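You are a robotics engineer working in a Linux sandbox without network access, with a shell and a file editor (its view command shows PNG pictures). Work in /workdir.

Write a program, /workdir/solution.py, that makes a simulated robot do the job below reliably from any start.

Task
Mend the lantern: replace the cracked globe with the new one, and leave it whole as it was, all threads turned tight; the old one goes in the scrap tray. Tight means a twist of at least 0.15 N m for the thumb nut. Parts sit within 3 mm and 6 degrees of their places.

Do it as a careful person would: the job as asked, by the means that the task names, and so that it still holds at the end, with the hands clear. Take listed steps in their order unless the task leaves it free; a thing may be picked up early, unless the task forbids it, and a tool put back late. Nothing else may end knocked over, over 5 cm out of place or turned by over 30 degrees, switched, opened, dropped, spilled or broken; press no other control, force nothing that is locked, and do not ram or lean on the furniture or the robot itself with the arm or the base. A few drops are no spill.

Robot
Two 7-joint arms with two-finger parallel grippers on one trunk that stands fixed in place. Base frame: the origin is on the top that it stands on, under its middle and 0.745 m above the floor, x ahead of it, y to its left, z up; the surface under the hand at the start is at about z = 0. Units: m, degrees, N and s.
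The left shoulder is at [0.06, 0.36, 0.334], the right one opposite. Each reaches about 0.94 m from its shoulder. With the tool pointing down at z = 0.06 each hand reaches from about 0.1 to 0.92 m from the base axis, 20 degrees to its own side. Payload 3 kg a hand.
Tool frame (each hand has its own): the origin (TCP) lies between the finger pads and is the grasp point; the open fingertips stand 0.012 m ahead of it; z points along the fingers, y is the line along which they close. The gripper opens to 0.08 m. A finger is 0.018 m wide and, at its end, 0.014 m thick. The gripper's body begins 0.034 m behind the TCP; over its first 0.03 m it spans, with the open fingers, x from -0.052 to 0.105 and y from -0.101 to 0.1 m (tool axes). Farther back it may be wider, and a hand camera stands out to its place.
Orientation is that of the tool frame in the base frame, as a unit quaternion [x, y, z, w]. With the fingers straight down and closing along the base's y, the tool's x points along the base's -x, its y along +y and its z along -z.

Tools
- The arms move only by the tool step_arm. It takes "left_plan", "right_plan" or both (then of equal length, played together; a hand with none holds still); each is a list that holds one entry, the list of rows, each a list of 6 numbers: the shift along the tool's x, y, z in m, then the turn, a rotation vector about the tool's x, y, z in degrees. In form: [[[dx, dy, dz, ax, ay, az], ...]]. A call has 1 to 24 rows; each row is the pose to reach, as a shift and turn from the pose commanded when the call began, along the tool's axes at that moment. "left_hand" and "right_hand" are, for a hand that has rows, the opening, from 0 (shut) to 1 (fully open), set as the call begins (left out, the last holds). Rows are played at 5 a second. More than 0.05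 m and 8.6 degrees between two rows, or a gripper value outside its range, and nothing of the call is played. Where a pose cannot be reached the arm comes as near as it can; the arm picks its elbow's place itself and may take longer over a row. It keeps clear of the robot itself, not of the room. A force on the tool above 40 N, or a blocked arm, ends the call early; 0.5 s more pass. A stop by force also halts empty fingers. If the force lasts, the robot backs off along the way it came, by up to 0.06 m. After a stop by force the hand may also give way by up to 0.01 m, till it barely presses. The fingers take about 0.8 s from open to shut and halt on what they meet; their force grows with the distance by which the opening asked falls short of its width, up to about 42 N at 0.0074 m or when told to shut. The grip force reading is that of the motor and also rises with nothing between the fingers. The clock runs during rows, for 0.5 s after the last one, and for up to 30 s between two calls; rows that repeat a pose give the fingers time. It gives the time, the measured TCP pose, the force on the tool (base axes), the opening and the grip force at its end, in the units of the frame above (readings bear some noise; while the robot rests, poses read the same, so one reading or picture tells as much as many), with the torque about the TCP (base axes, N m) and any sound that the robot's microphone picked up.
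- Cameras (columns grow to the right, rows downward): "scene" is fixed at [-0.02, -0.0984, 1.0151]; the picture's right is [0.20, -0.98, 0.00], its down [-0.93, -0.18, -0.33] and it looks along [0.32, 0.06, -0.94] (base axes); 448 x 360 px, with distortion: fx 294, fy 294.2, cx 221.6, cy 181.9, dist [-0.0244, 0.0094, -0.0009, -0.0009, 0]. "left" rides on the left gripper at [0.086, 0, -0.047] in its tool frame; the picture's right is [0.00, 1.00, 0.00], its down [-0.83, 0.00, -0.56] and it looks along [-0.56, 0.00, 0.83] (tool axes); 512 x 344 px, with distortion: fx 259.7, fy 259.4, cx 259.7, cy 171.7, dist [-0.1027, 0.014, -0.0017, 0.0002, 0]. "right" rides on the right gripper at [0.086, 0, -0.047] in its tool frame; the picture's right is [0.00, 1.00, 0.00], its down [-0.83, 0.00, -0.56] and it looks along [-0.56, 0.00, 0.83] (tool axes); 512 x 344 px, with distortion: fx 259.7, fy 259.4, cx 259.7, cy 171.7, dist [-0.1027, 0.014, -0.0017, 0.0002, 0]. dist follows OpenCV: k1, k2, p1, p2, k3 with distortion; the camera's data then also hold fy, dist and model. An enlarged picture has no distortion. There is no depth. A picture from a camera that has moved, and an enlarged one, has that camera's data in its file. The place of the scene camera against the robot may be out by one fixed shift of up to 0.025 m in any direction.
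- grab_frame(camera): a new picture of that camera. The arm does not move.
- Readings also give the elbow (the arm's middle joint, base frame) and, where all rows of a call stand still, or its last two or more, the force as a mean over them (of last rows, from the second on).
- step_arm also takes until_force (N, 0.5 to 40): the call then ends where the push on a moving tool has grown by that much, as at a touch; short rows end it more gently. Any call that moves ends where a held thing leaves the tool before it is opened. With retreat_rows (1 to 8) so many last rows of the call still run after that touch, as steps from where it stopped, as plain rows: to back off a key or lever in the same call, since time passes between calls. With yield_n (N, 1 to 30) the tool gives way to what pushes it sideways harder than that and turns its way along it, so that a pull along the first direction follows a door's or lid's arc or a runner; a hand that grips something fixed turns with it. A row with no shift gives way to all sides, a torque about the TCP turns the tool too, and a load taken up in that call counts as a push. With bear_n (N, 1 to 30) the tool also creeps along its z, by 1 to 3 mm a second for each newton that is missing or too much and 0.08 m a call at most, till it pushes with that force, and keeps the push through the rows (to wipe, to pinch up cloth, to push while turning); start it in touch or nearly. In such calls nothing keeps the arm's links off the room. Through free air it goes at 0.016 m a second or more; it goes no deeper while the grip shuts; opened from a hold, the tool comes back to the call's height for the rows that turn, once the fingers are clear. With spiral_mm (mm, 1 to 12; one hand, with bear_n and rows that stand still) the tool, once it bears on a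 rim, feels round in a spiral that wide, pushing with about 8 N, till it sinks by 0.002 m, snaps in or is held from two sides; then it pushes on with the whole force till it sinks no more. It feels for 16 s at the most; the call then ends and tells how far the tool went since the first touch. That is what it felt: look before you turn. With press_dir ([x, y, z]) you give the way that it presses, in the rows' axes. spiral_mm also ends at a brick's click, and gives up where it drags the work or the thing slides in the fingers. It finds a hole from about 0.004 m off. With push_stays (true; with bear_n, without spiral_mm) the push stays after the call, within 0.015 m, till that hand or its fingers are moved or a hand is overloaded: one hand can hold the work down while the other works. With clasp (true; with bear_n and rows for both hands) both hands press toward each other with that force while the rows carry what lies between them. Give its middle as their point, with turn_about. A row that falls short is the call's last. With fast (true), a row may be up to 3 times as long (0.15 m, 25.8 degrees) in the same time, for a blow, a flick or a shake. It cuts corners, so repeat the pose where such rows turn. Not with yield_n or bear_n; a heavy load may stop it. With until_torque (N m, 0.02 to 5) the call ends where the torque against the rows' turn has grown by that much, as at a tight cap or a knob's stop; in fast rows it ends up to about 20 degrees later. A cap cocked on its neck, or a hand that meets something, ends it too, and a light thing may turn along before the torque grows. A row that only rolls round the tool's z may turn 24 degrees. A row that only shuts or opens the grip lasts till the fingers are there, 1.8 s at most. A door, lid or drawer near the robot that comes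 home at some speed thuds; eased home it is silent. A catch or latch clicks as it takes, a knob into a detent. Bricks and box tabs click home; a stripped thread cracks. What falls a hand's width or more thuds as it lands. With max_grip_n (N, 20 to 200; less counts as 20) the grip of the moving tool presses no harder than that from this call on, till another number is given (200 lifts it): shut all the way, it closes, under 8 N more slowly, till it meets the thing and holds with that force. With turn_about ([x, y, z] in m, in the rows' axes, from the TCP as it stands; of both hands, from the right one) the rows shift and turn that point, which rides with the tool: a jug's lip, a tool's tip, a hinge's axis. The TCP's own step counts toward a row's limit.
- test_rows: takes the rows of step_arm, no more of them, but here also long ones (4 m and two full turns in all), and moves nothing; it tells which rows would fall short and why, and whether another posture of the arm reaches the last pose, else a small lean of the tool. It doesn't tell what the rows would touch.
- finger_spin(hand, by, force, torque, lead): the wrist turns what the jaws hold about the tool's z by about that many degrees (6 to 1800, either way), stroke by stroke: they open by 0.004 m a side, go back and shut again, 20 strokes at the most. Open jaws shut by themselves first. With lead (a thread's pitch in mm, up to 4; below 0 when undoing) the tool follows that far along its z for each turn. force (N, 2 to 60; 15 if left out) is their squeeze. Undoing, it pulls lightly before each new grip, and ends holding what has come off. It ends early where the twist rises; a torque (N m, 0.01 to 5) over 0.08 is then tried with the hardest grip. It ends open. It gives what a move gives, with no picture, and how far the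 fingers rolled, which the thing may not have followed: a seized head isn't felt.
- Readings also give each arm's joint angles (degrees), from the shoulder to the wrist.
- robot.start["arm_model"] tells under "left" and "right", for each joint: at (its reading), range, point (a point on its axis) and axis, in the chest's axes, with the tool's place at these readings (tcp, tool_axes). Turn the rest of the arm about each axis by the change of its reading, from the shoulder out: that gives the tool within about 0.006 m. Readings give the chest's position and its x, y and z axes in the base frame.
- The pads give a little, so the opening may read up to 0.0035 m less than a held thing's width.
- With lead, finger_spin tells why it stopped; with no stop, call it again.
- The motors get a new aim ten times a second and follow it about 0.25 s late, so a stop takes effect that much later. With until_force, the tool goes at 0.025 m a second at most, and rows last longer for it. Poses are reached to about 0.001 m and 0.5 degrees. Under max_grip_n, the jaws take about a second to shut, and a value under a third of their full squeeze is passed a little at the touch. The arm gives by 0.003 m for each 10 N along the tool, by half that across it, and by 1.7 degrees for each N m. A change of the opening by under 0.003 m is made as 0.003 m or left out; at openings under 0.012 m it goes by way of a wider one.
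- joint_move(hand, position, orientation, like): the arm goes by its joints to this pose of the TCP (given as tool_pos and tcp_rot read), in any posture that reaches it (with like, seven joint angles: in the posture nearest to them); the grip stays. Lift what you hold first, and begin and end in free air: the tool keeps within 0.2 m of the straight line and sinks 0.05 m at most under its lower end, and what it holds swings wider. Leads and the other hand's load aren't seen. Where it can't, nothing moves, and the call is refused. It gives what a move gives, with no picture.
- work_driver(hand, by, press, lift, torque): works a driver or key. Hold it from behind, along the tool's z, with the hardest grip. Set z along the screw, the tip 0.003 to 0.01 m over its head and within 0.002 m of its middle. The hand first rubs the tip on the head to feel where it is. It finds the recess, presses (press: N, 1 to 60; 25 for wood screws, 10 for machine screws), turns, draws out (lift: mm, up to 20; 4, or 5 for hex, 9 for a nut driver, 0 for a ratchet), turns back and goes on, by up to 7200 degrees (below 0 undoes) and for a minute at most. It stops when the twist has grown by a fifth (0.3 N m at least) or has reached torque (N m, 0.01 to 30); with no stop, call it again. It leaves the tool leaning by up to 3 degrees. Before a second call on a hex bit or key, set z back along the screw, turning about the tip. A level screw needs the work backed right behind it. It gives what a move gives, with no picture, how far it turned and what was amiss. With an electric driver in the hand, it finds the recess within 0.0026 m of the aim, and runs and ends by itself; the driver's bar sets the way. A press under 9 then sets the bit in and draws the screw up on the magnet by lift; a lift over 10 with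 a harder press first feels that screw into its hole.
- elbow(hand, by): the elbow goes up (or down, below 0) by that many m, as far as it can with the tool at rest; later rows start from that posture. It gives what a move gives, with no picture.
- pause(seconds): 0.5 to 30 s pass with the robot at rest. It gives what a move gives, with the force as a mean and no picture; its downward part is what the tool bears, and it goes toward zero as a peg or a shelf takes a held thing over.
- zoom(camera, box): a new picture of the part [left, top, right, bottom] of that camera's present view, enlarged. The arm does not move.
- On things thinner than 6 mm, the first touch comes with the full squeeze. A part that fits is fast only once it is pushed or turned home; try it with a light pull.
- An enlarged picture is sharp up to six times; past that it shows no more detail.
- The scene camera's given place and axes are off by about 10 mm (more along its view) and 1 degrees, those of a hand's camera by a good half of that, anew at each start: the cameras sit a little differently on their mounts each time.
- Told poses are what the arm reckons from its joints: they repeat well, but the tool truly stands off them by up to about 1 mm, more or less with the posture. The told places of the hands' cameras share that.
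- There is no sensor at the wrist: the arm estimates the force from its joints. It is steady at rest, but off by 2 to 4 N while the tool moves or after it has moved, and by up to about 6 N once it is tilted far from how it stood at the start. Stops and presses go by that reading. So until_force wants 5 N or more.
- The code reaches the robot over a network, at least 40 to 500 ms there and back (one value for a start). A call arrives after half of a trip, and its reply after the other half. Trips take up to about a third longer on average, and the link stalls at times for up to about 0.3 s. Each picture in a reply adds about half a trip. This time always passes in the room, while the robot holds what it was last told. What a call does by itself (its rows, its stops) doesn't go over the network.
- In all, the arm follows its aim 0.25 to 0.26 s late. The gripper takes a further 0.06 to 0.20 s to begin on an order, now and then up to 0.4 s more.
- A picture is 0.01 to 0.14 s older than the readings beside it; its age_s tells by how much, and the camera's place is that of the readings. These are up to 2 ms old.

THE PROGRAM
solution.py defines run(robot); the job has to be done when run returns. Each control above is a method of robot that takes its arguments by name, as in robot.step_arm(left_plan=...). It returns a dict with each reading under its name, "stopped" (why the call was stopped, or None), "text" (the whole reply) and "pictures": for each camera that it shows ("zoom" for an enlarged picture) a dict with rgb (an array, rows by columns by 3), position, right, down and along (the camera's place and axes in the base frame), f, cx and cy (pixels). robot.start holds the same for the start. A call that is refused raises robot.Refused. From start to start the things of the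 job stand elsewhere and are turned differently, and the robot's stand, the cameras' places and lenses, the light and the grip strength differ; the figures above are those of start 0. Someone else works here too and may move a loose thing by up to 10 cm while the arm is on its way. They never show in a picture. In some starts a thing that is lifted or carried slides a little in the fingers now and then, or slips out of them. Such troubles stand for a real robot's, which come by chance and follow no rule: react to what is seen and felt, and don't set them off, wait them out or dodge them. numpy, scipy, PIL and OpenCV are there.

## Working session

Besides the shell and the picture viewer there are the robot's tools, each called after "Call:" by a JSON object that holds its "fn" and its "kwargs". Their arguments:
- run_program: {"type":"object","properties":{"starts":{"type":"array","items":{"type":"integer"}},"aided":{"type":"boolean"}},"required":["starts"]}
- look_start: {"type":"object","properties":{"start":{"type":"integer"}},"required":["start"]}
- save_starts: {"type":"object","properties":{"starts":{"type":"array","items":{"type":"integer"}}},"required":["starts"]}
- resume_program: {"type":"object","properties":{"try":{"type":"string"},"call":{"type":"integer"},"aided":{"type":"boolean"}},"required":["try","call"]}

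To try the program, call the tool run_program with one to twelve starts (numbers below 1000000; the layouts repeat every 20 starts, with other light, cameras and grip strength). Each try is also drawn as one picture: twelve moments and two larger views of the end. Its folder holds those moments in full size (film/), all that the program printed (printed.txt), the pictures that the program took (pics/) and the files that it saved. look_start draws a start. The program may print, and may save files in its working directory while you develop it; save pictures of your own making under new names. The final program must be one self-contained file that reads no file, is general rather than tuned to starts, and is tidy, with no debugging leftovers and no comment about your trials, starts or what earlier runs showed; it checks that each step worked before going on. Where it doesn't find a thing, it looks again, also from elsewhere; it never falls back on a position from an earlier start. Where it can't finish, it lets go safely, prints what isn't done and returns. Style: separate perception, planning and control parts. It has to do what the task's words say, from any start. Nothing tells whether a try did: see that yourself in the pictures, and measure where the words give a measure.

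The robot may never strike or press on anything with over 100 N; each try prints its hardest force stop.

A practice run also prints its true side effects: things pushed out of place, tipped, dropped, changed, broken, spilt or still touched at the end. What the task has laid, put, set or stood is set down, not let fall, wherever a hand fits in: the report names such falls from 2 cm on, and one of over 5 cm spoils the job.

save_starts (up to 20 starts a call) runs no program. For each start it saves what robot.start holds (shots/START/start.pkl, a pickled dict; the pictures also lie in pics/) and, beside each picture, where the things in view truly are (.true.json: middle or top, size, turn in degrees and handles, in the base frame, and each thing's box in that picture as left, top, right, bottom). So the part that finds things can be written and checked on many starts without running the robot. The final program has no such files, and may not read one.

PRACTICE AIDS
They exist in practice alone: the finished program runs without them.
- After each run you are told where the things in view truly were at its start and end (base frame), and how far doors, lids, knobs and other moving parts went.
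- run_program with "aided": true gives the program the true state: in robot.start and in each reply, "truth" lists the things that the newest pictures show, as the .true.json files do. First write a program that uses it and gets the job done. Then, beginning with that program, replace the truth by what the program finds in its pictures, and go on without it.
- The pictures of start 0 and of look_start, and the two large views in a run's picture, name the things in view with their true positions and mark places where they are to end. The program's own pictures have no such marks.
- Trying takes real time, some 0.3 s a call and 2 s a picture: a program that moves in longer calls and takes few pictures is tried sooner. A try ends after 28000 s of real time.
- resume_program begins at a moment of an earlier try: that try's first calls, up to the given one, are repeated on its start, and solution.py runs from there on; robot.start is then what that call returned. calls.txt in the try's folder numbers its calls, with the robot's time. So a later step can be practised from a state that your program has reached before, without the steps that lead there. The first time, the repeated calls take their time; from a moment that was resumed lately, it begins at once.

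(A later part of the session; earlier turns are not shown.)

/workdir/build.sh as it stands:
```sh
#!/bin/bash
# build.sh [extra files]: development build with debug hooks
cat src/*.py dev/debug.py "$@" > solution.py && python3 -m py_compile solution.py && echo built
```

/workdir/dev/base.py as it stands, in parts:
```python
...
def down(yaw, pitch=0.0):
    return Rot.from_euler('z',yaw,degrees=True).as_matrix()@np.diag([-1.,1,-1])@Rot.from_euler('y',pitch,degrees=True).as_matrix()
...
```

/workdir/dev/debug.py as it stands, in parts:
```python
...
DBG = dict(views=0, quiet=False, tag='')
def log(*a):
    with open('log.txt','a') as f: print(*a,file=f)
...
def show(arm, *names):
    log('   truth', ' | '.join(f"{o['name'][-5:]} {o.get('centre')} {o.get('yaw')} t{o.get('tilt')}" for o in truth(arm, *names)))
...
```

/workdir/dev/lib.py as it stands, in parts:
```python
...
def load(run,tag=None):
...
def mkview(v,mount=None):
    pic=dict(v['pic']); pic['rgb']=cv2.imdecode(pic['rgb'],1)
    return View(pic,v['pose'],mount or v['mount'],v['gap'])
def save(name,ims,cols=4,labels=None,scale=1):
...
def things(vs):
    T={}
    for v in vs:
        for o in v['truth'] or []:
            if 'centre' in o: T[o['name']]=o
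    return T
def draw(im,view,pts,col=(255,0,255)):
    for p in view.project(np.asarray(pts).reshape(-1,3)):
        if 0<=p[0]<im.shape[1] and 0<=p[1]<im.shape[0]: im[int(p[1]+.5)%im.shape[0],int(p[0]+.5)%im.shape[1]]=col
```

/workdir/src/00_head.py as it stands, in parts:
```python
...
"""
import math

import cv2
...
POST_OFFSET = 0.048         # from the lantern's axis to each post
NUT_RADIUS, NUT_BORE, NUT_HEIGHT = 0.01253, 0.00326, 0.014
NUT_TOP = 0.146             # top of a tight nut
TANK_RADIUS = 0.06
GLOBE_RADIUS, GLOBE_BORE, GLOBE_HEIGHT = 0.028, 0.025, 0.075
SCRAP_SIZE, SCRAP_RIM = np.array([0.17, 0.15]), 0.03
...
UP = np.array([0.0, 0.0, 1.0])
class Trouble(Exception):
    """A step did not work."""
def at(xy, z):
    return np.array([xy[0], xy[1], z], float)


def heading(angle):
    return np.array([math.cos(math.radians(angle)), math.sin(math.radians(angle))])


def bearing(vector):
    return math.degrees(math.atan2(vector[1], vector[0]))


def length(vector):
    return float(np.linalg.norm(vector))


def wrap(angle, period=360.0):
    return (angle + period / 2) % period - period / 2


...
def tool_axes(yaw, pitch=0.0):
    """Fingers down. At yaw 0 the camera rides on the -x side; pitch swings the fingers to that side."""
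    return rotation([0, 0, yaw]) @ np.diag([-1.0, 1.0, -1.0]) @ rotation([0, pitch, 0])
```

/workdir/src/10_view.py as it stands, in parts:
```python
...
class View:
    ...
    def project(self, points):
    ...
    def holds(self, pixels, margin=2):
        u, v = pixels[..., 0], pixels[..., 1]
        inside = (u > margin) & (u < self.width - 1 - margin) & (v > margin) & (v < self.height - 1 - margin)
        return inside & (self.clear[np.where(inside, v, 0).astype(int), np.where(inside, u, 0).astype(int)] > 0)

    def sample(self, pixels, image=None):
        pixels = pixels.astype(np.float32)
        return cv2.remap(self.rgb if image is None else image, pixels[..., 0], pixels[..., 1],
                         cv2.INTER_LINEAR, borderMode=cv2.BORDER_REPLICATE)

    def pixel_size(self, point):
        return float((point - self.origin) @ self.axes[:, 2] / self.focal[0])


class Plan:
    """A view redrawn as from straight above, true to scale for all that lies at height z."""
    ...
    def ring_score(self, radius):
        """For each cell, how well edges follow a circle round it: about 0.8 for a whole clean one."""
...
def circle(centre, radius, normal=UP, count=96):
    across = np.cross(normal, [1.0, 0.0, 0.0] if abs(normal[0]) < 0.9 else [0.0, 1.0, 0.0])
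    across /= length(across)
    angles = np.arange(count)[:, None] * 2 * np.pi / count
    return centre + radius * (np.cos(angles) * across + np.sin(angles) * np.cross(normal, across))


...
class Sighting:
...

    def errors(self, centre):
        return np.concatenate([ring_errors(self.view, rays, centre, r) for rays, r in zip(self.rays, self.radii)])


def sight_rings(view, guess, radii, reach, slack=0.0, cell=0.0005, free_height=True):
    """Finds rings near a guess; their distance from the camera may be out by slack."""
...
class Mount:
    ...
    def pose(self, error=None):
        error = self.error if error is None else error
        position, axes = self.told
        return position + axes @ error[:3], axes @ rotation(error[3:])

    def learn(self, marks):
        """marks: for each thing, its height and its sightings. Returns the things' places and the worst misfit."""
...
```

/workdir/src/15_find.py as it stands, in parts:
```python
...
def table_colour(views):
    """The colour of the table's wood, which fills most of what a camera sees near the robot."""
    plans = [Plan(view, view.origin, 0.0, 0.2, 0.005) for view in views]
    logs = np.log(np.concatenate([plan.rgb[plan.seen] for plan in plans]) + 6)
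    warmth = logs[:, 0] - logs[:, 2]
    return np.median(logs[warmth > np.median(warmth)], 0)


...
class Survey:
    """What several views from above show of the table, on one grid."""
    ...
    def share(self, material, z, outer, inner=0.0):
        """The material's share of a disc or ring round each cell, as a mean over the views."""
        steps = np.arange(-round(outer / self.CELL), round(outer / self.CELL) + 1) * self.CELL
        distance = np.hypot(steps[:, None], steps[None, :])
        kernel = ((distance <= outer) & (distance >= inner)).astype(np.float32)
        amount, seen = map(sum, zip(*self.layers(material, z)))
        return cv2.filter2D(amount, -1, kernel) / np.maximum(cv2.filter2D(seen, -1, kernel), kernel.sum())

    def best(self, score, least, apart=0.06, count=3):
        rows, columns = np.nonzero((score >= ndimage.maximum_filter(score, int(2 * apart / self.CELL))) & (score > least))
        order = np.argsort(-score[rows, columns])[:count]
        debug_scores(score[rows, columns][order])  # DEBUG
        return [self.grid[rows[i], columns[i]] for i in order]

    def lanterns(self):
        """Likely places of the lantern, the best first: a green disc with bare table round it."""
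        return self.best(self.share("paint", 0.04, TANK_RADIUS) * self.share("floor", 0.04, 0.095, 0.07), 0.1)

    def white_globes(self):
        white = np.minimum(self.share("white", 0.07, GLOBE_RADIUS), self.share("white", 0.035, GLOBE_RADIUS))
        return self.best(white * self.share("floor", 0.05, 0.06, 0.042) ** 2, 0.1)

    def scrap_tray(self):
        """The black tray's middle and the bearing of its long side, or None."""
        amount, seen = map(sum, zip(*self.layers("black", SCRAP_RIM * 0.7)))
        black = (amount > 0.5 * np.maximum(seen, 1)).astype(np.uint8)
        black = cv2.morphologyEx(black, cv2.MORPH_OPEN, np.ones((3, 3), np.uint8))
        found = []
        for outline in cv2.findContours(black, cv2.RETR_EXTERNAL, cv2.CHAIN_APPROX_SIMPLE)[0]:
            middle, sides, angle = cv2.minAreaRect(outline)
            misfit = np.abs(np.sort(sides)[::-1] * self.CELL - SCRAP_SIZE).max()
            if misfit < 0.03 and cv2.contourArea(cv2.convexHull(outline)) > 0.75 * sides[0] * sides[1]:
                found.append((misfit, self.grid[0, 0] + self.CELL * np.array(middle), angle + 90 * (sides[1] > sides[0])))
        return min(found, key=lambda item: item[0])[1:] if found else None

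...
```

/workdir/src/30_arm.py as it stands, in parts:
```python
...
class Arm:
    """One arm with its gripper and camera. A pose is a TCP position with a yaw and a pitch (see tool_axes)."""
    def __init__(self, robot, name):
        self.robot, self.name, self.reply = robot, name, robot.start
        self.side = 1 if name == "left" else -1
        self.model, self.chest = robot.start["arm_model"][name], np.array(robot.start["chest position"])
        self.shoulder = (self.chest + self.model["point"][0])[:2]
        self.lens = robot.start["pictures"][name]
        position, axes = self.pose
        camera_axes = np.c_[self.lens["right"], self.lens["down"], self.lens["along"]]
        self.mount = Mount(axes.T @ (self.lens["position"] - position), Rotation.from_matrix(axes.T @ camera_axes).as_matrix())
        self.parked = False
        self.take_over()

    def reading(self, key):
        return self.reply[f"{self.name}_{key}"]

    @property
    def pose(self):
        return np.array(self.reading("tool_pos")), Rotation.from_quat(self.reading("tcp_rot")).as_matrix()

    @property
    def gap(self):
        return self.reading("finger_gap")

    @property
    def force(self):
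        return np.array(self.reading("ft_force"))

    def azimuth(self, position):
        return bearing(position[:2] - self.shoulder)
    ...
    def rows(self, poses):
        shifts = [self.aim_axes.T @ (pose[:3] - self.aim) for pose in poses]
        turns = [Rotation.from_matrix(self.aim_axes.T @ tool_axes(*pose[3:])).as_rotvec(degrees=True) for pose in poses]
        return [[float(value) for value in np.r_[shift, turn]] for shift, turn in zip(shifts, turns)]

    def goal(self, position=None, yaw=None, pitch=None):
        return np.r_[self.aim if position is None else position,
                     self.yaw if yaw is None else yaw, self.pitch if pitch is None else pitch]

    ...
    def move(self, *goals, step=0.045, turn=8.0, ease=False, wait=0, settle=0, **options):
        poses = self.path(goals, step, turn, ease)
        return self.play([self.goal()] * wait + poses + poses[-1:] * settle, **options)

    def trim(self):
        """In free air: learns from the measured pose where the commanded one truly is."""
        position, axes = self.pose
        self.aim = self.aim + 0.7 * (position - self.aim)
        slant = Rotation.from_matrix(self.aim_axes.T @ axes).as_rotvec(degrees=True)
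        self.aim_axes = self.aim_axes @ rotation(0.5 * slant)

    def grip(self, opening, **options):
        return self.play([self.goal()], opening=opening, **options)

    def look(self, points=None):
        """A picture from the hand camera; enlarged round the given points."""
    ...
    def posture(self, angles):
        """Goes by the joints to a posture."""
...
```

```bash
cd /workdir; python3 - <<'E'
s=open('src/15_find.py').read()
a=s.index("    def white_globes(self):"); b=s.index("    def scrap_tray(self):")
s=s[:a]+'''    def white_globes(self):
        """Likely places of an upright white globe: a white column with a round rim on top."""
        white = np.minimum(self.share("white", 0.07, GLOBE_RADIUS), self.share("white", 0.035, GLOBE_RADIUS))
        found = []
        for xy in self.best(white * self.share("floor", 0.05, 0.06, 0.042), 0.1, count=6):
            top = at(xy, GLOBE_HEIGHT)
            plan = Plan(self.nearest(xy), xy, GLOBE_HEIGHT, 0.055, 0.001)
            rim = [np.minimum(plan.ring_score(k * GLOBE_RADIUS), plan.ring_score(k * GLOBE_BORE)) for k in (0.96, 1, 1.04)]
            found += plan.peaks(np.max(rim, 0) * (np.linalg.norm(plan.points - top, axis=-1) < 0.02))
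        return [point[:2] for score, point in sorted(found, key=lambda item: -item[0]) if score > 0.6]

'''+s[b:]
s=s.replace('''    def lanterns(self):''','''    def nearest(self, xy):
        return min(self.views, key=lambda view: length(view.origin[:2] - xy))

    def lanterns(self):''')
s+='''
    def even_room(self):
        """For each cell, how far the bare and even surface reaches round it."""
        points = np.dstack([self.grid, np.zeros(self.grid.shape[:2])])
        even, nearness = np.zeros(points.shape[:2], bool), np.full(points.shape[:2], np.inf)
        for view, found in zip(self.views, self.materials):
            pixels, distance = view.project(points), np.linalg.norm(points - view.origin, axis=-1)
            better = view.holds(pixels) & (distance < nearness)
            bare = (view.sample(pixels, unevenness(view)) < 1) & (view.sample(pixels, found["floor"]) > 0.5)
            even[better], nearness[better] = bare[better], distance[better]
        return self.CELL * ndimage.distance_transform_edt(even)

    def read(self, image, xy):
        """A map's values at places on the table."""
        cells = np.round((np.asarray(xy) - self.grid[0, 0]) / self.CELL).astype(int)
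        return image[np.clip(cells[..., 1], 0, image.shape[0] - 1), np.clip(cells[..., 0], 0, image.shape[1] - 1)]


def unevenness(view):
    """Above 1 at the edges of things on the table, below 1 for wood grain and soft shadows."""
    millimetre = 0.001 / view.pixel_size(view.origin + view.axes[:, 2] * view.origin[2])
    light = np.log(view.rgb.mean(-1) + 6)
    return np.abs(cv2.GaussianBlur(light, (0, 0), 2.7 * millimetre) - cv2.GaussianBlur(light, (0, 0), 8 * millimetre)) / 0.04


def find_nut_pair(view, xy):
    """Sightings of the two nuts of a closed lantern that stands near xy, or None."""
    plan = Plan(view, xy, NUT_TOP, 0.095, 0.0006)
    scales = (0.9, 0.95, 1.0, 1.05, 1.1)
    score = np.max([plan.ring_score(k * NUT_RADIUS) + 0.5 * plan.ring_score(k * NUT_BORE) for k in scales], 0)
    peaks = plan.peaks(score, count=12, apart=0.012)
    pairs = [(one[0] + other[0], one[1], other[1]) for one, other in itertools.combinations(peaks, 2)
             if abs(length(one[1] - other[1]) - 2 * POST_OFFSET) < 0.012
             and length((one[1] + other[1])[:2] / 2 - xy) < 0.035]
    if not pairs:
        return None
    nuts = [sight_nut(view, point, 0.004, 0.025) for point in max(pairs, key=lambda pair: pair[0])[1:]]
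    return nuts if all(nut.good for nut in nuts) else None


def sight_nut(view, guess, reach, slack=0.0):
    return sight_rings(view, guess, (NUT_RADIUS, NUT_BORE), reach, slack)
'''
open('src/15_find.py','w').write(s)
s=open('src/00_head.py').read()
s=s.replace("import math\n","import itertools\nimport math\n")
s=s.replace("TANK_RADIUS = 0.06\n","THREAD_PITCH, THREAD_LENGTH = 0.001, 0.006\nTANK_RADIUS = 0.06\nKNOB_TOP = 0.163\n")
open('src/00_head.py','w').write(s)
s=open('src/10_view.py').read()
s=s.replace('''    def errors(self, centre):
        return np.concatenate([ring_errors''','''    @property
    def good(self):
        return self.support > 0.55

    def errors(self, centre):
        return np.concatenate([ring_errors''')
open('src/10_view.py','w').write(s)

s=open('src/30_arm.py').read()
s=s.replace('''        return [[float(value) for value in np.r_[shift, turn]]''','''        turns = [turn * (1 - 360 / length(turn)) if abs(pose[3] - self.yaw) > 180 else turn for pose, turn in zip(poses, turns)]
        return [[float(value) for value in np.r_[shift, turn]]''')
s=s.replace("        self.parked = False\n","        self.wood = None\n")
s+='''
    def reaches(self, goals):
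        reply = self.robot.test_rows(**{f"{self.name}_plan": [self.rows(goals)]})
        log("   test", goals[-1], reply["text"][:150])  # DEBUG
        return not any("fall short" in key for key in reply)

    def go(self, *goals, **options):
        """A move that has to arrive."""
        stop = self.move(*goals, **options)
        if stop:
            raise Trouble(f"the {self.name} arm was stopped: {stop}")

    def route(self, position, yaw, pitch=0.0, height=0.0):
        """Goals that lead to a pose: up to the height, across with room for the shoulder, and down."""
        height = max(height, min(self.aim[2], position[2]))
        first, last = self.goal(at(self.aim, max(height, self.aim[2]))), self.goal(at(position, max(height, position[2])), yaw, pitch)
        middle = (first + last) / 2
        middle[:2] = self.shoulder + heading(self.azimuth(middle)) * max(length(middle[:2] - self.shoulder), NEAR_REACH)
        goals = [first] * bool(first[2] > self.aim[2] + 0.002) + [middle, last]
        return goals + [self.goal(position, yaw, pitch)] * bool(last[2] > position[2] + 0.002)

    def travel(self, position, yaw, pitch=0.0, height=0.0, **options):
        self.go(*self.route(position, yaw, pitch, height), settle=1, **options)
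        self.trim()

    def centre_on(self, position, tolerance=0.0006, yaw=None):
        """Small corrections in free air, till the tool stands at the position."""
        for _ in range(3):
            if length(self.pose[0] - position) < tolerance and yaw is None:
                return
            self.go(self.goal(position, yaw), step=0.01, settle=1)
            self.aim, yaw = self.pose[0], None

    def touch_down(self, z, depth=0.008, force=5.0):
        """Goes slowly down, from where it is to depth below z at most, till the tool bears. Returns the height, or None."""
        for _ in range(3):
            stop = self.move(self.goal(at(self.aim, z - depth)), step=0.0007, until_force=force)
            if not stop:
                return None
            log("   touch", self.pose[0][2] - z, self.force, stop)  # DEBUG
            return self.pose[0][2]
'''
open('src/30_arm.py','w').write(s)
E
cat > src/20_plan.py <<'E'


# ======================================================================================
# Planning
# ======================================================================================

NEAR_REACH, FAR_REACH = 0.29, 0.84      # from an arm's shoulder, with the fingers down
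WRIST_RANGE = (-205.0, 115.0)
HAND_OUTLINE = np.array([[x, y] for x in (-0.05, 0, 0.04) for y in (-0.1, -0.05, 0, 0.05, 0.1)]
                        + [[x, y] for x in (0.08, 0.12) for y in (-0.04, 0, 0.04)])


class Lantern:
    """Where the lantern's two posts stand."""

    def __init__(self, posts):
        self.posts = np.array(posts, float)[:, :2]

    @property
    def centre(self):
        return self.posts.mean(0)

    @property
    def line(self):
        return bearing(self.posts[0] - self.posts[1])


def reach_margin(arm, places):
    """How far inside the arm's reach the worst of the places lies."""
    distances = [length(np.asarray(xy)[:2] - arm.shoulder) for xy in places]
    return min(min(distances) - NEAR_REACH, FAR_REACH - max(distances))


def wrist_angle(arm, xy, yaw):
    return arm.side * (yaw - arm.azimuth(xy))


def usable_yaws(arm, xy, yaw=0.0, period=30.0, swing=0.0):
    """The yaws, a period apart, that the wrist can take at xy with swing to spare, the easiest first."""
    low, high = WRIST_RANGE
    yaws = yaw + period * np.arange(-round(720 / period), round(720 / period) + 1)
    yaws = [one for one in yaws if low + swing < wrist_angle(arm, xy, one) < high - swing]
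    return sorted(yaws, key=lambda one: abs(wrist_angle(arm, xy, one) - (low + high) / 2))


def viewpoint(point, yaw, above, back=0.03):
    """A TCP position above a point, set back so that the fingers do not hide it."""
    return point + UP * above - back * tool_axes(yaw)[:, 0]


def half_stroke(nut_top):
    """How far to either side fingers on a nut can swing before they meet the hood's dome."""
    return float(np.clip(33 + 3500 * (nut_top - NUT_TOP), 33, 48))


def resting_spots(arm, survey, near, radius, taken):
    """Bare places (xy, yaw) where the hand can set a thing down, the best first. taken: circles (xy, radius) to avoid."""
    even, room = survey.even_room(), survey.room(0.045)
    spots = []
    for xy in survey.grid[::4, ::4].reshape(-1, 2):
        margin = reach_margin(arm, [xy])
        if (length(xy - near) > 0.45 or margin < 0.02 or survey.read(even, xy) < radius
                or any(length(xy - other) < radius + size for other, size in taken)):
            continue
        for yaw in usable_yaws(arm, xy, swing=30):
            clearance = survey.read(room, xy + HAND_OUTLINE @ tool_axes(yaw)[:2, :2].T).min()
            cost = (length(xy - near) + 4 * max(0.05 - clearance, 0) + 2 * max(0.07 - margin, 0)
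                    + 2 * max(radius + 0.02 - survey.read(even, xy), 0) + abs(wrist_angle(arm, xy, yaw) + 45) / 1500)
            if clearance > 0.015:
                spots.append((cost, xy, yaw))
    return [spot[1:] for spot in sorted(spots, key=lambda spot: spot[0])]
E
cat > src/40_job.py <<'E'


# ======================================================================================
# The job
# ======================================================================================

NUT_GRIP = 0.0055           # TCP over a nut's top while it is turned
NUT_OPENING = 0.032
CLEAR = 0.2                 # TCP height at which empty fingers pass over everything


class Job:
    def __init__(self, robot):
        self.robot = robot
        self.arms = [Arm(robot, name) for name in ("left", "right")]
        self.arm = self.survey = self.lantern = None
        self.tops = [NUT_TOP, NUT_TOP]

    # ---- arms ----

    def use(self, arm, work):
        """Makes an arm the working one, and turns the other's shoulder narrow side on to the work."""
        if arm is self.arm:
            return
        other = next(one for one in self.arms if one is not arm)
        for one in self.arms:
            if one.aim[2] < 0.4:
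                one.go(one.goal(at(one.aim, 0.42)))
        turn = float(np.clip(-other.side * other.azimuth(np.asarray(work)), 10, 70))
        other.posture([turn, 0, -turn - 55, 105, 0, 75, -45])
        arm.posture([5, -30, 0, 125, 0, 115, 0])
        self.arm = arm

    def look_round(self):
        arm, views = self.arm, []
        across = sorted((0.33, 0.06, -0.2), key=lambda y: abs(arm.side * y - arm.aim[1]))
        for y in sorted(across, reverse=across[0] > 0):
            arm.travel(np.array([0.35, arm.side * y, 0.45]), 0, 30, height=0.3)
            DBG["tag"] = "survey"  # DEBUG
            views.append(arm.look())
        arm.wood = table_colour(views)
        self.survey = Survey(views, arm.wood)

    # ---- the lantern ----

    def find_lantern(self):
        arm = self.arm
        for xy in self.survey.lanterns():
            yaw = usable_yaws(arm, xy)[0]
            arm.travel(viewpoint(at(xy, NUT_TOP), yaw, 0.15, 0.04), yaw)
            DBG["tag"] = "find"  # DEBUG
            nuts = find_nut_pair(arm.look(circle(at(xy, NUT_TOP), 0.095)), xy)
            if nuts and self.calibrate_on_nuts(nuts):
                return
        raise Trouble("the lantern was not found")

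    def calibrate_on_nuts(self, nuts):
        arm = self.arm
        marks = [(NUT_TOP, [nut]) for nut in nuts]
        self.lantern = Lantern(arm.mount.learn(marks)[0])
        middle = usable_yaws(arm, self.lantern.centre, self.lantern.line + 90, 180, swing=50)[0]
        for yaw in sorted((middle - 45, middle + 45), key=lambda one: abs(one - arm.yaw)):
            centre = at(self.lantern.centre, NUT_TOP)
            arm.travel(viewpoint(centre, yaw, 0.055, 0.01), yaw)
            DBG["tag"] = "calibrate"  # DEBUG
            view = arm.look(circle(centre, 0.075))
            for post, (_, sightings) in zip(self.lantern.posts, marks):
                nut = sight_nut(view, at(post, NUT_TOP), 0.015, 0.012)
                sightings += [nut] * nut.good
            posts, misfit = arm.mount.learn(marks)
            self.lantern = Lantern(posts)
        log("calibrated", arm.mount.error, posts, misfit, length(posts[0] - posts[1]), [len(m[1]) for m in marks])  # DEBUG
        return misfit < 0.0004 and abs(length(posts[0] - posts[1]) - 2 * POST_OFFSET) < 0.002 and all(len(m[1]) > 1 for m in marks)

    def measure_nuts(self):
        """Looks at both nuts from above. Returns how far the lantern has turned since it was last seen."""
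        arm, before = self.arm, self.lantern.line
        centre = at(self.lantern.centre, NUT_TOP)
        arm.travel(viewpoint(centre, arm.yaw, 0.06), arm.yaw, height=0.18)
        DBG["tag"] = "overview"  # DEBUG
        view = arm.look(circle(centre, 0.08))
        nuts = [sight_nut(view, at(post, top), 0.015) for post, top in zip(self.lantern.posts, self.tops)]
        log("overview", [(round(n.support, 2), n.centre) for n in nuts], length((nuts[0].centre - nuts[1].centre)[:2]))  # DEBUG
        if not all(nut.good for nut in nuts):
            raise Trouble("the nuts are not where they were")
        self.lantern = Lantern([nut.centre for nut in nuts])
        return wrap(self.lantern.line - before)

    # ---- nuts on their posts ----

    def nut_yaw(self, index):
        """The yaw at which the fingers close across the line of the posts."""
        arm, post = self.arm, self.lantern.posts[index]
        for yaw in usable_yaws(arm, post, self.lantern.line, 180, swing=50):
            goals = arm.route(at(post, NUT_TOP), yaw, height=CLEAR)
            if arm.reaches(goals + [arm.goal(at(post, NUT_TOP), yaw + swing, 0) for swing in (-48, 48)]):
                return yaw
        raise Trouble("a nut is out of reach")

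    def square_yaw(self, yaw):
        return yaw + wrap(self.lantern.line - yaw, 180)

    def see_nut(self, index, reach):
        guess = at(self.lantern.posts[index], self.tops[index])
        DBG["tag"] = "nut"  # DEBUG
        nut = sight_nut(self.arm.look(circle(guess, NUT_RADIUS + reach + 0.002)), guess, reach, 0.002)
        log("nut", index, round(nut.support, 2), nut.centre, "tool", np.round(self.arm.pose[1].T @ (nut.centre - self.arm.pose[0]) * 1000, 1), "yaw", round(self.arm.yaw), self.arm.force, self.arm.reply["clock"])  # DEBUG
        if not nut.good:
            raise Trouble("a nut is not where it was")
        self.lantern.posts[index], self.tops[index] = nut.centre[:2], nut.centre[2]
        return nut.centre

    def straddle_nut(self, index, yaw, grip=NUT_GRIP):
        """From above: brings the open fingers down on either side of a nut."""
        arm = self.arm
        arm.travel(at(self.lantern.posts[index], self.tops[index] + 0.03), yaw, height=0.18, opening=NUT_OPENING)
        top = self.see_nut(index, 0.006)
        arm.go(arm.goal(top + UP * 0.018), arm.goal(top + UP * grip), step=0.012, settle=1)
        arm.trim()

    def spin_nut(self, index, middle, sense, done, strokes):
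        """Turns a nut stroke by stroke till its top has passed the height done. Returns whether it has."""
        arm = self.arm
        middle = self.square_yaw(middle)
        self.straddle_nut(index, middle - sense * half_stroke(self.tops[index]))
        for stroke in range(strokes):
            top = self.see_nut(index, 0.004)
            if sense * (top[2] - done) >= 0:
                return True
            arm.centre_on(top + UP * NUT_GRIP, 0.0008)
            turn = middle + sense * half_stroke(top[2]) - arm.yaw
            rise = THREAD_PITCH * turn / 360
            arm.go(arm.goal(arm.aim + UP * rise, arm.yaw + turn), turn=23, wait=3, opening=0.0)
            self.tops[index] += rise
            back = arm.yaw if stroke == strokes - 1 else middle - sense * half_stroke(self.tops[index])
            arm.go(arm.goal(top + UP * (NUT_GRIP + rise), back), turn=23, wait=2, settle=1, opening=NUT_OPENING)
            arm.trim()
        return False

    def run_nut(self, index, sense, done):
        middle = self.nut_yaw(index)
        for _ in range(6):
            if self.spin_nut(index, middle, sense, done, 9):
                return middle
            self.measure_nuts()
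        raise Trouble("a nut does not follow its thread")
E
cat > dev/e6.py <<'E'

def checkpoint(job,name):
    st={k:v for k,v in job.__dict__.items() if k not in('robot','arms','arm')}
    arms=[{k:v for k,v in a.__dict__.items() if k not in('robot','reply')} for a in job.arms]
    log('CHECKPOINT',name,job.arm.reply['clock'])
    pickle.dump((plain(st),plain(arms),job.arms.index(job.arm)),open(f'cp_{name}.pkl','wb'))
def plain(x):
    if isinstance(x,dict): return {k:plain(v) for k,v in x.items()}
    if isinstance(x,(list,tuple)): return type(x)(plain(v) for v in x)
    if type(x).__name__ in globals() and hasattr(x,'__dict__'): return {'__class':type(x).__name__,**plain(x.__dict__)}
    return x

def lift_nut(job,i,middle):
    a=job.arm
    job.straddle_nut(i,job.square_yaw(middle),0.001)
    a.centre_on(job.see_nut(i,0.004)+UP*0.001)
    a.grip(0.0); f=a.force
    for dz in (0.0025,0.008):
        a.go(a.goal(a.aim+UP*dz),step=0.003,settle=1); log('pull',a.force-f,a.gap)
        assert (a.force-f)[2]>-3.5
    a.go(a.goal(at(a.aim,0.19)),step=0.02)
def set_down(job,xy,yaw,hang,opening):
    a=job.arm
    a.travel(at(xy,hang+0.05),yaw,height=0.19 if hang<0.03 else 0.2,step=0.03)
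    DBG['tag']='spot'; a.look()
    a.go(a.goal(at(xy,hang+0.008)),step=0.02,settle=1)
    z=a.touch_down(hang); a.grip(opening); a.go(a.goal(a.aim+UP*0.05),step=0.02); DBG['tag']='parked'; a.look(); show(a,'thumb nut','lantern hood')
    a.go(a.goal(at(a.aim,CLEAR)))

def run(robot):
    DBG['quiet']=True
    job=Job(robot); job.use(job.arms[0],[0.25,0]); a=job.arm
    job.look_round(); job.find_lantern(); show(a,'thumb nut','lantern base')
    taken=[]; job.spots=[]
    for r in (0.06,0.03,0.03):
        xy,yaw=resting_spots(a,job.survey,job.lantern.centre,r,taken)[0]; taken.append((xy,r)); job.spots.append((xy,yaw))
    log('spots',job.spots)
    m0=job.run_nut(0,1,NUT_TOP+0.005); job.measure_nuts()
    m1=job.run_nut(1,1,NUT_TOP+0.0058); job.spin_nut(1,m1,1,1.0,2); job.measure_nuts()
    lift_nut(job,1,m1); set_down(job,*job.spots[1],0.015,0.04)
    job.spin_nut(0,m0,1,NUT_TOP+0.0058,8); job.spin_nut(0,m0,1,1.0,2)
    lift_nut(job,0,m0); set_down(job,*job.spots[2],0.015,0.04)
    show(a,'thumb nut','lantern base')
    a.travel(viewpoint(at(job.lantern.centre,NUT_TOP),m0,0.06),m0,height=CLEAR)
    checkpoint(job,'nutsoff')
    DBG['tag']='studs'; a.look()
E
./build.sh dev/e6.py; cat > dev/t3.py <<'E'
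from dev.lib import *
import time
class A:
    side=1; shoulder=np.array([0.06,0.36])
    def azimuth(s,p): return bearing(p[:2]-s.shoulder)
ims=[]
for s in range(100,112):
    vs=load(f'013_start{s}'); T=things(vs); ws=[mkview(v) for v in vs]
    t=time.time(); S=Survey(ws,table_colour(ws)); L=S.lanterns()[0]; G=S.white_globes()
    taken=[]; w=ws[1]; im=w.rgb.copy()
    for r in (0.06,0.03,0.03):
        sp=resting_spots(A(),S,L,r,taken); xy,yaw=sp[0]; taken.append((xy,r))
        draw(im,w,circle(at(xy,0),r,count=200)); draw(im,w,[at(p,0) for p in xy+HAND_OUTLINE@tool_axes(yaw)[:2,:2].T],(0,255,255))
    print(s,[np.round((g-T['new globe']['centre'][:2])*1000) for g in G],len(sp),round(time.time()-t,1)); ims.append(im)
save('my/a.png',ims,3)
E
python3 -m dev.t3
```

```text
built
100 [array([ -2., -11.])] 310 0.7
101 [array([ 8., -3.])] 95 0.7
102 [array([ 5., -3.])] 583 0.9
103 [array([-8., -6.])] 348 0.7
104 [array([-5.,  1.])] 328 0.6
105 [array([3., 8.])] 432 0.8
106 [array([-3., -3.])] 424 0.9
107 [array([-5.,  6.])] 79 0.7
108 [array([ 1., -3.])] 415 0.8
109 [array([ 1., -4.])] 570 0.9
110 [array([ 2., -3.])] 37 0.7
111 [array([ 1., -8.])] 150 0.8
```

View /workdir/my/a.png

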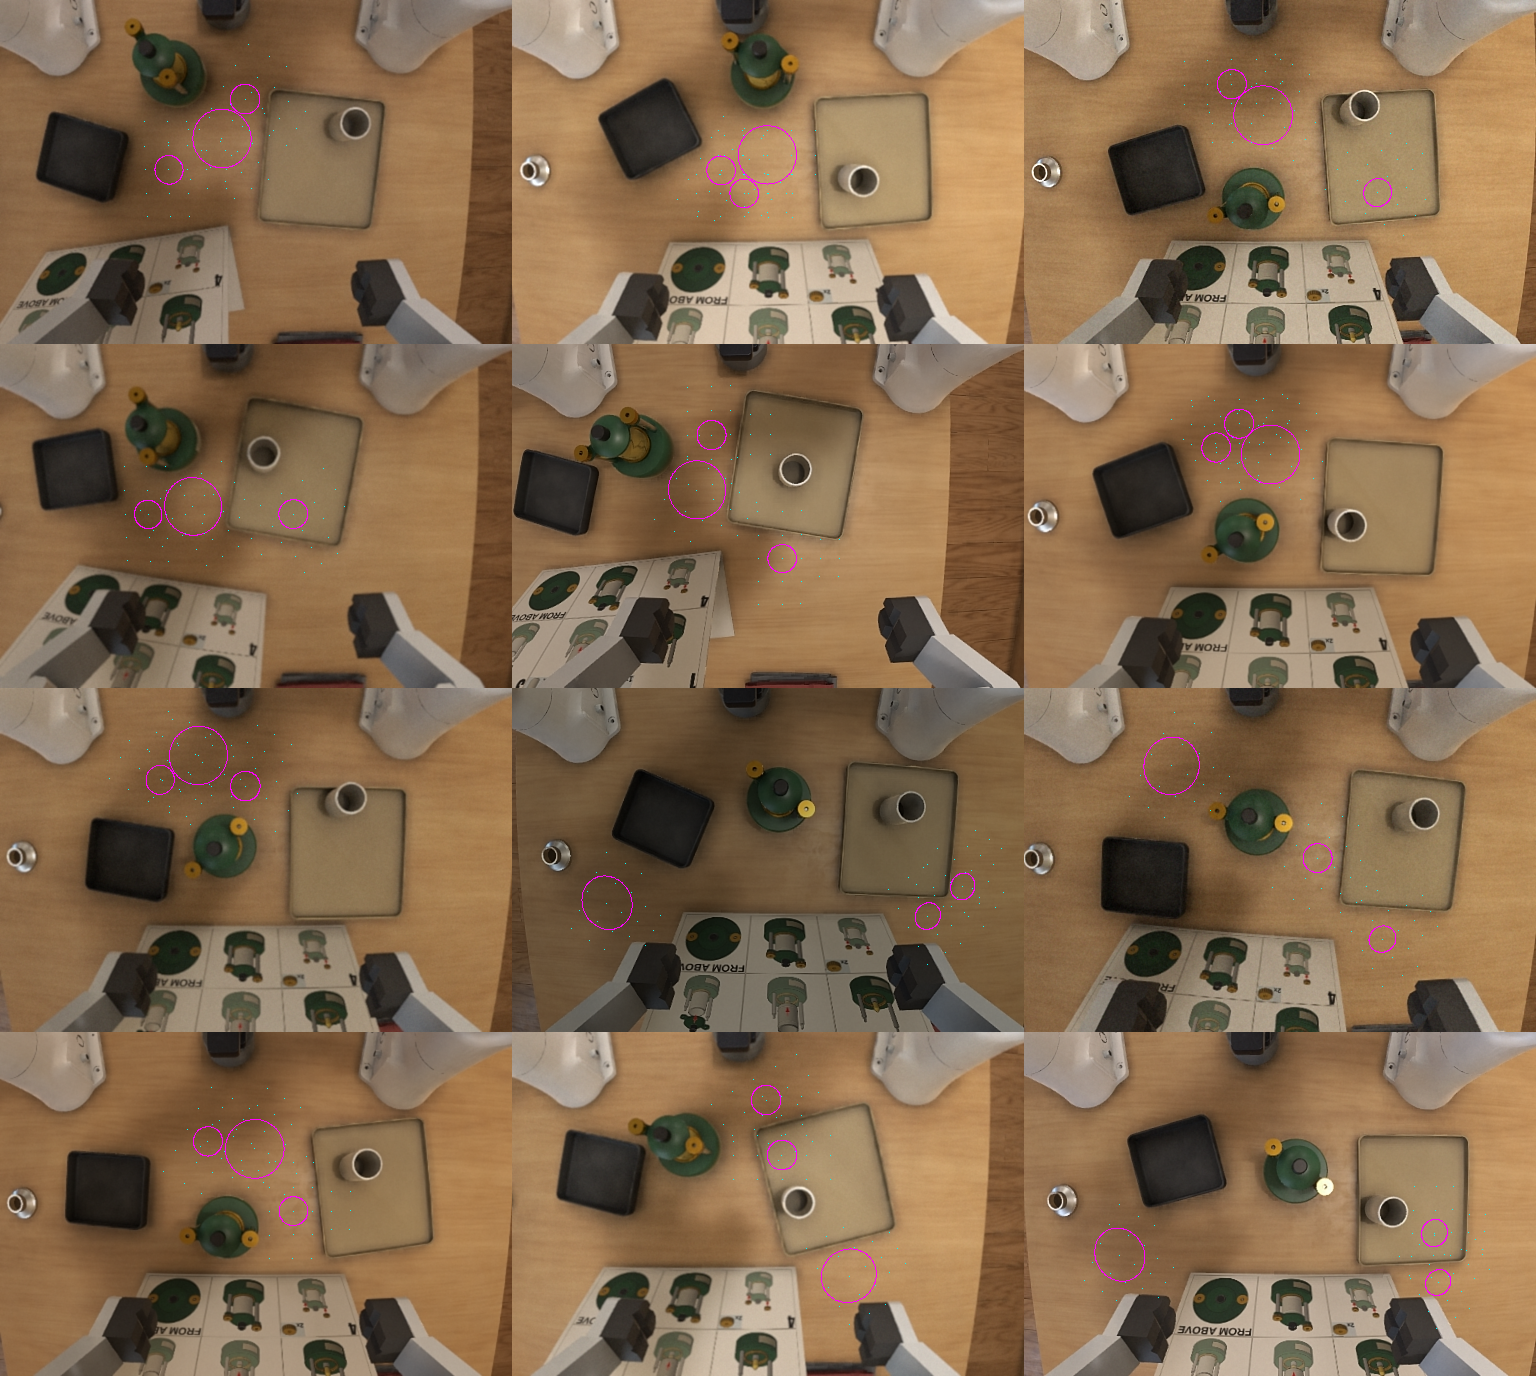

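Call:
{"fn": "run_program", "kwargs": {"starts": [109,101,104], "aided": true}}

```text
start 109: the program ran to its end; ended at 384 s after 281 calls; force stops 0; side effects: none; picture: runs/014_start109/film.png
truly, at the start (base frame, m): lantern base middle [0.373, -0.001, 0.071], turned -92.0 degrees; new globe middle [0.255, 0.252, 0.042], turned -175.0 degrees; lantern hood middle [0.373, -0.001, 0.143], turned -92.0 degrees; thumb nut middle [0.375, 0.047, 0.139], turned -92.0 degrees; thumb nut middle [0.371, -0.049, 0.139], turned -92.0 degrees; cracked globe middle [0.373, -0.001, 0.09], turned -92.0 degrees; scrap tray top [0.301, -0.254, 0.004], turned -95.0 degrees; leaflet middle [0.575, 0.03, 0.133], turned -90.0 degrees; parts tray middle [0.296, 0.298, 0.008], turned -83.0 degrees
truly, at the end (base frame, m): lantern base middle [0.37, -0.001, 0.071], turned -87.0 degrees; new globe middle [0.255, 0.252, 0.042], turned -175.0 degrees; lantern hood middle [0.37, -0.001, 0.143], turned -87.0 degrees; thumb nut middle [0.351, 0.128, 0.007], turned 79.0 degrees; thumb nut middle [0.207, -0.048, 0.007], turned 145.0 degrees; cracked globe middle [0.37, -0.001, 0.09], turned -87.0 degrees; scrap tray top [0.301, -0.254, 0.004], turned -95.0 degrees; leaflet middle [0.575, 0.03, 0.133], turned -90.0 degrees; scrap tray middle [0.301, -0.254, 0.015], turned -95.0 degrees; parts tray middle [0.296, 0.298, 0.008], turned -83.0 degrees

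start 101: the program ran to its end; ended at 470 s after 327 calls; force stops 0; side effects: none; picture: runs/014_start101/film.png
truly, at the start (base frame, m): lantern base middle [0.145, 0.04, 0.071], turned -111.0 degrees; new globe middle [0.342, 0.221, 0.042], turned -135.0 degrees; lantern hood middle [0.145, 0.04, 0.143], turned -111.0 degrees; thumb nut middle [0.162, 0.085, 0.139], turned -111.0 degrees; thumb nut middle [0.127, -0.005, 0.139], turned -111.0 degrees; cracked globe middle [0.145, 0.04, 0.09], turned -111.0 degrees; scrap tray top [0.246, -0.189, 0.004], turned -63.0 degrees; leaflet middle [0.573, 0.054, 0.133], turned -89.0 degrees; folded red shorts middle [0.846, 0.357, 0.024], turned 91.0 degrees; folded grey shorts middle [0.853, 0.371, 0.008], turned 89.0 degrees; scrap tray middle [0.246, -0.189, 0.015], turned -63.0 degrees
truly, at the end (base frame, m): lantern base middle [0.14, 0.044, 0.071], turned -101.0 degrees; new globe middle [0.342, 0.221, 0.042], turned -135.0 degrees; lantern hood middle [0.141, 0.044, 0.143], turned -101.0 degrees; thumb nut middle [0.334, -0.048, 0.007], turned 148.0 degrees; thumb nut middle [0.382, 0.0, 0.007], turned 89.0 degrees; cracked globe middle [0.14, 0.043, 0.09], turned -101.0 degrees; scrap tray top [0.246, -0.189, 0.004], turned -63.0 degrees; scrap tray middle [0.246, -0.189, 0.015], turned -63.0 degrees; parts tray middle [0.307, 0.268, 0.008], turned -86.0 degrees

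start 104: the program ran to its end; ended at 374 s after 278 calls; force stops 0; side effects: none; picture: runs/014_start104/film.png
truly, at the start (base frame, m): lantern base middle [0.206, -0.2, 0.071], turned -55.0 degrees; new globe middle [0.258, 0.1, 0.042], turned 72.0 degrees; lantern hood middle [0.206, -0.2, 0.143], turned -55.0 degrees; thumb nut middle [0.179, -0.161, 0.139], turned -55.0 degrees; thumb nut middle [0.233, -0.24, 0.139], turned -55.0 degrees; cracked globe middle [0.206, -0.2, 0.09], turned -55.0 degrees; scrap tray top [0.291, -0.405, 0.004], turned -105.0 degrees; leaflet middle [0.537, -0.245, 0.133], turned -83.0 degrees; scrap tray middle [0.291, -0.405, 0.015], turned -105.0 degrees; small tier middle [0.33, -0.67, 0.013], turned -93.0 degrees; blue pyjama shorts middle [0.846, -0.201, 0.034], its own corners (two of the hem, then the upper outer ends) [[0.892, -0.211, 0.001], [0.883, -0.082, 0.001], [0.779, -0.083, 0.006], [0.753, -0.231, 0.002]], the middle of its top edge [0.826, -0.125, 0.001], 18% lying open; folded red shorts middle [0.846, 0.157, 0.024], turned 91.0 degrees; folded grey shorts middle [0.853, 0.171, 0.008], turned 89.0 degrees
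truly, at the end (base frame, m): lantern base middle [0.207, -0.203, 0.071], turned -52.0 degrees; lantern hood middle [0.208, -0.203, 0.143], turned -52.0 degrees; thumb nut middle [0.43, 0.08, 0.007], turned 95.0 degrees; cracked globe middle [0.208, -0.203, 0.09], turned -51.0 degrees; scrap tray top [0.291, -0.405, 0.004], turned -105.0 degrees; scrap tray middle [0.291, -0.405, 0.015], turned -105.0 degrees; leaflet middle [0.537, -0.245, 0.133], turned -83.0 degrees; parts tray middle [0.243, 0.104, 0.008], turned -99.0 degrees; small tier middle [0.33, -0.67, 0.013], turned -93.0 degrees
```

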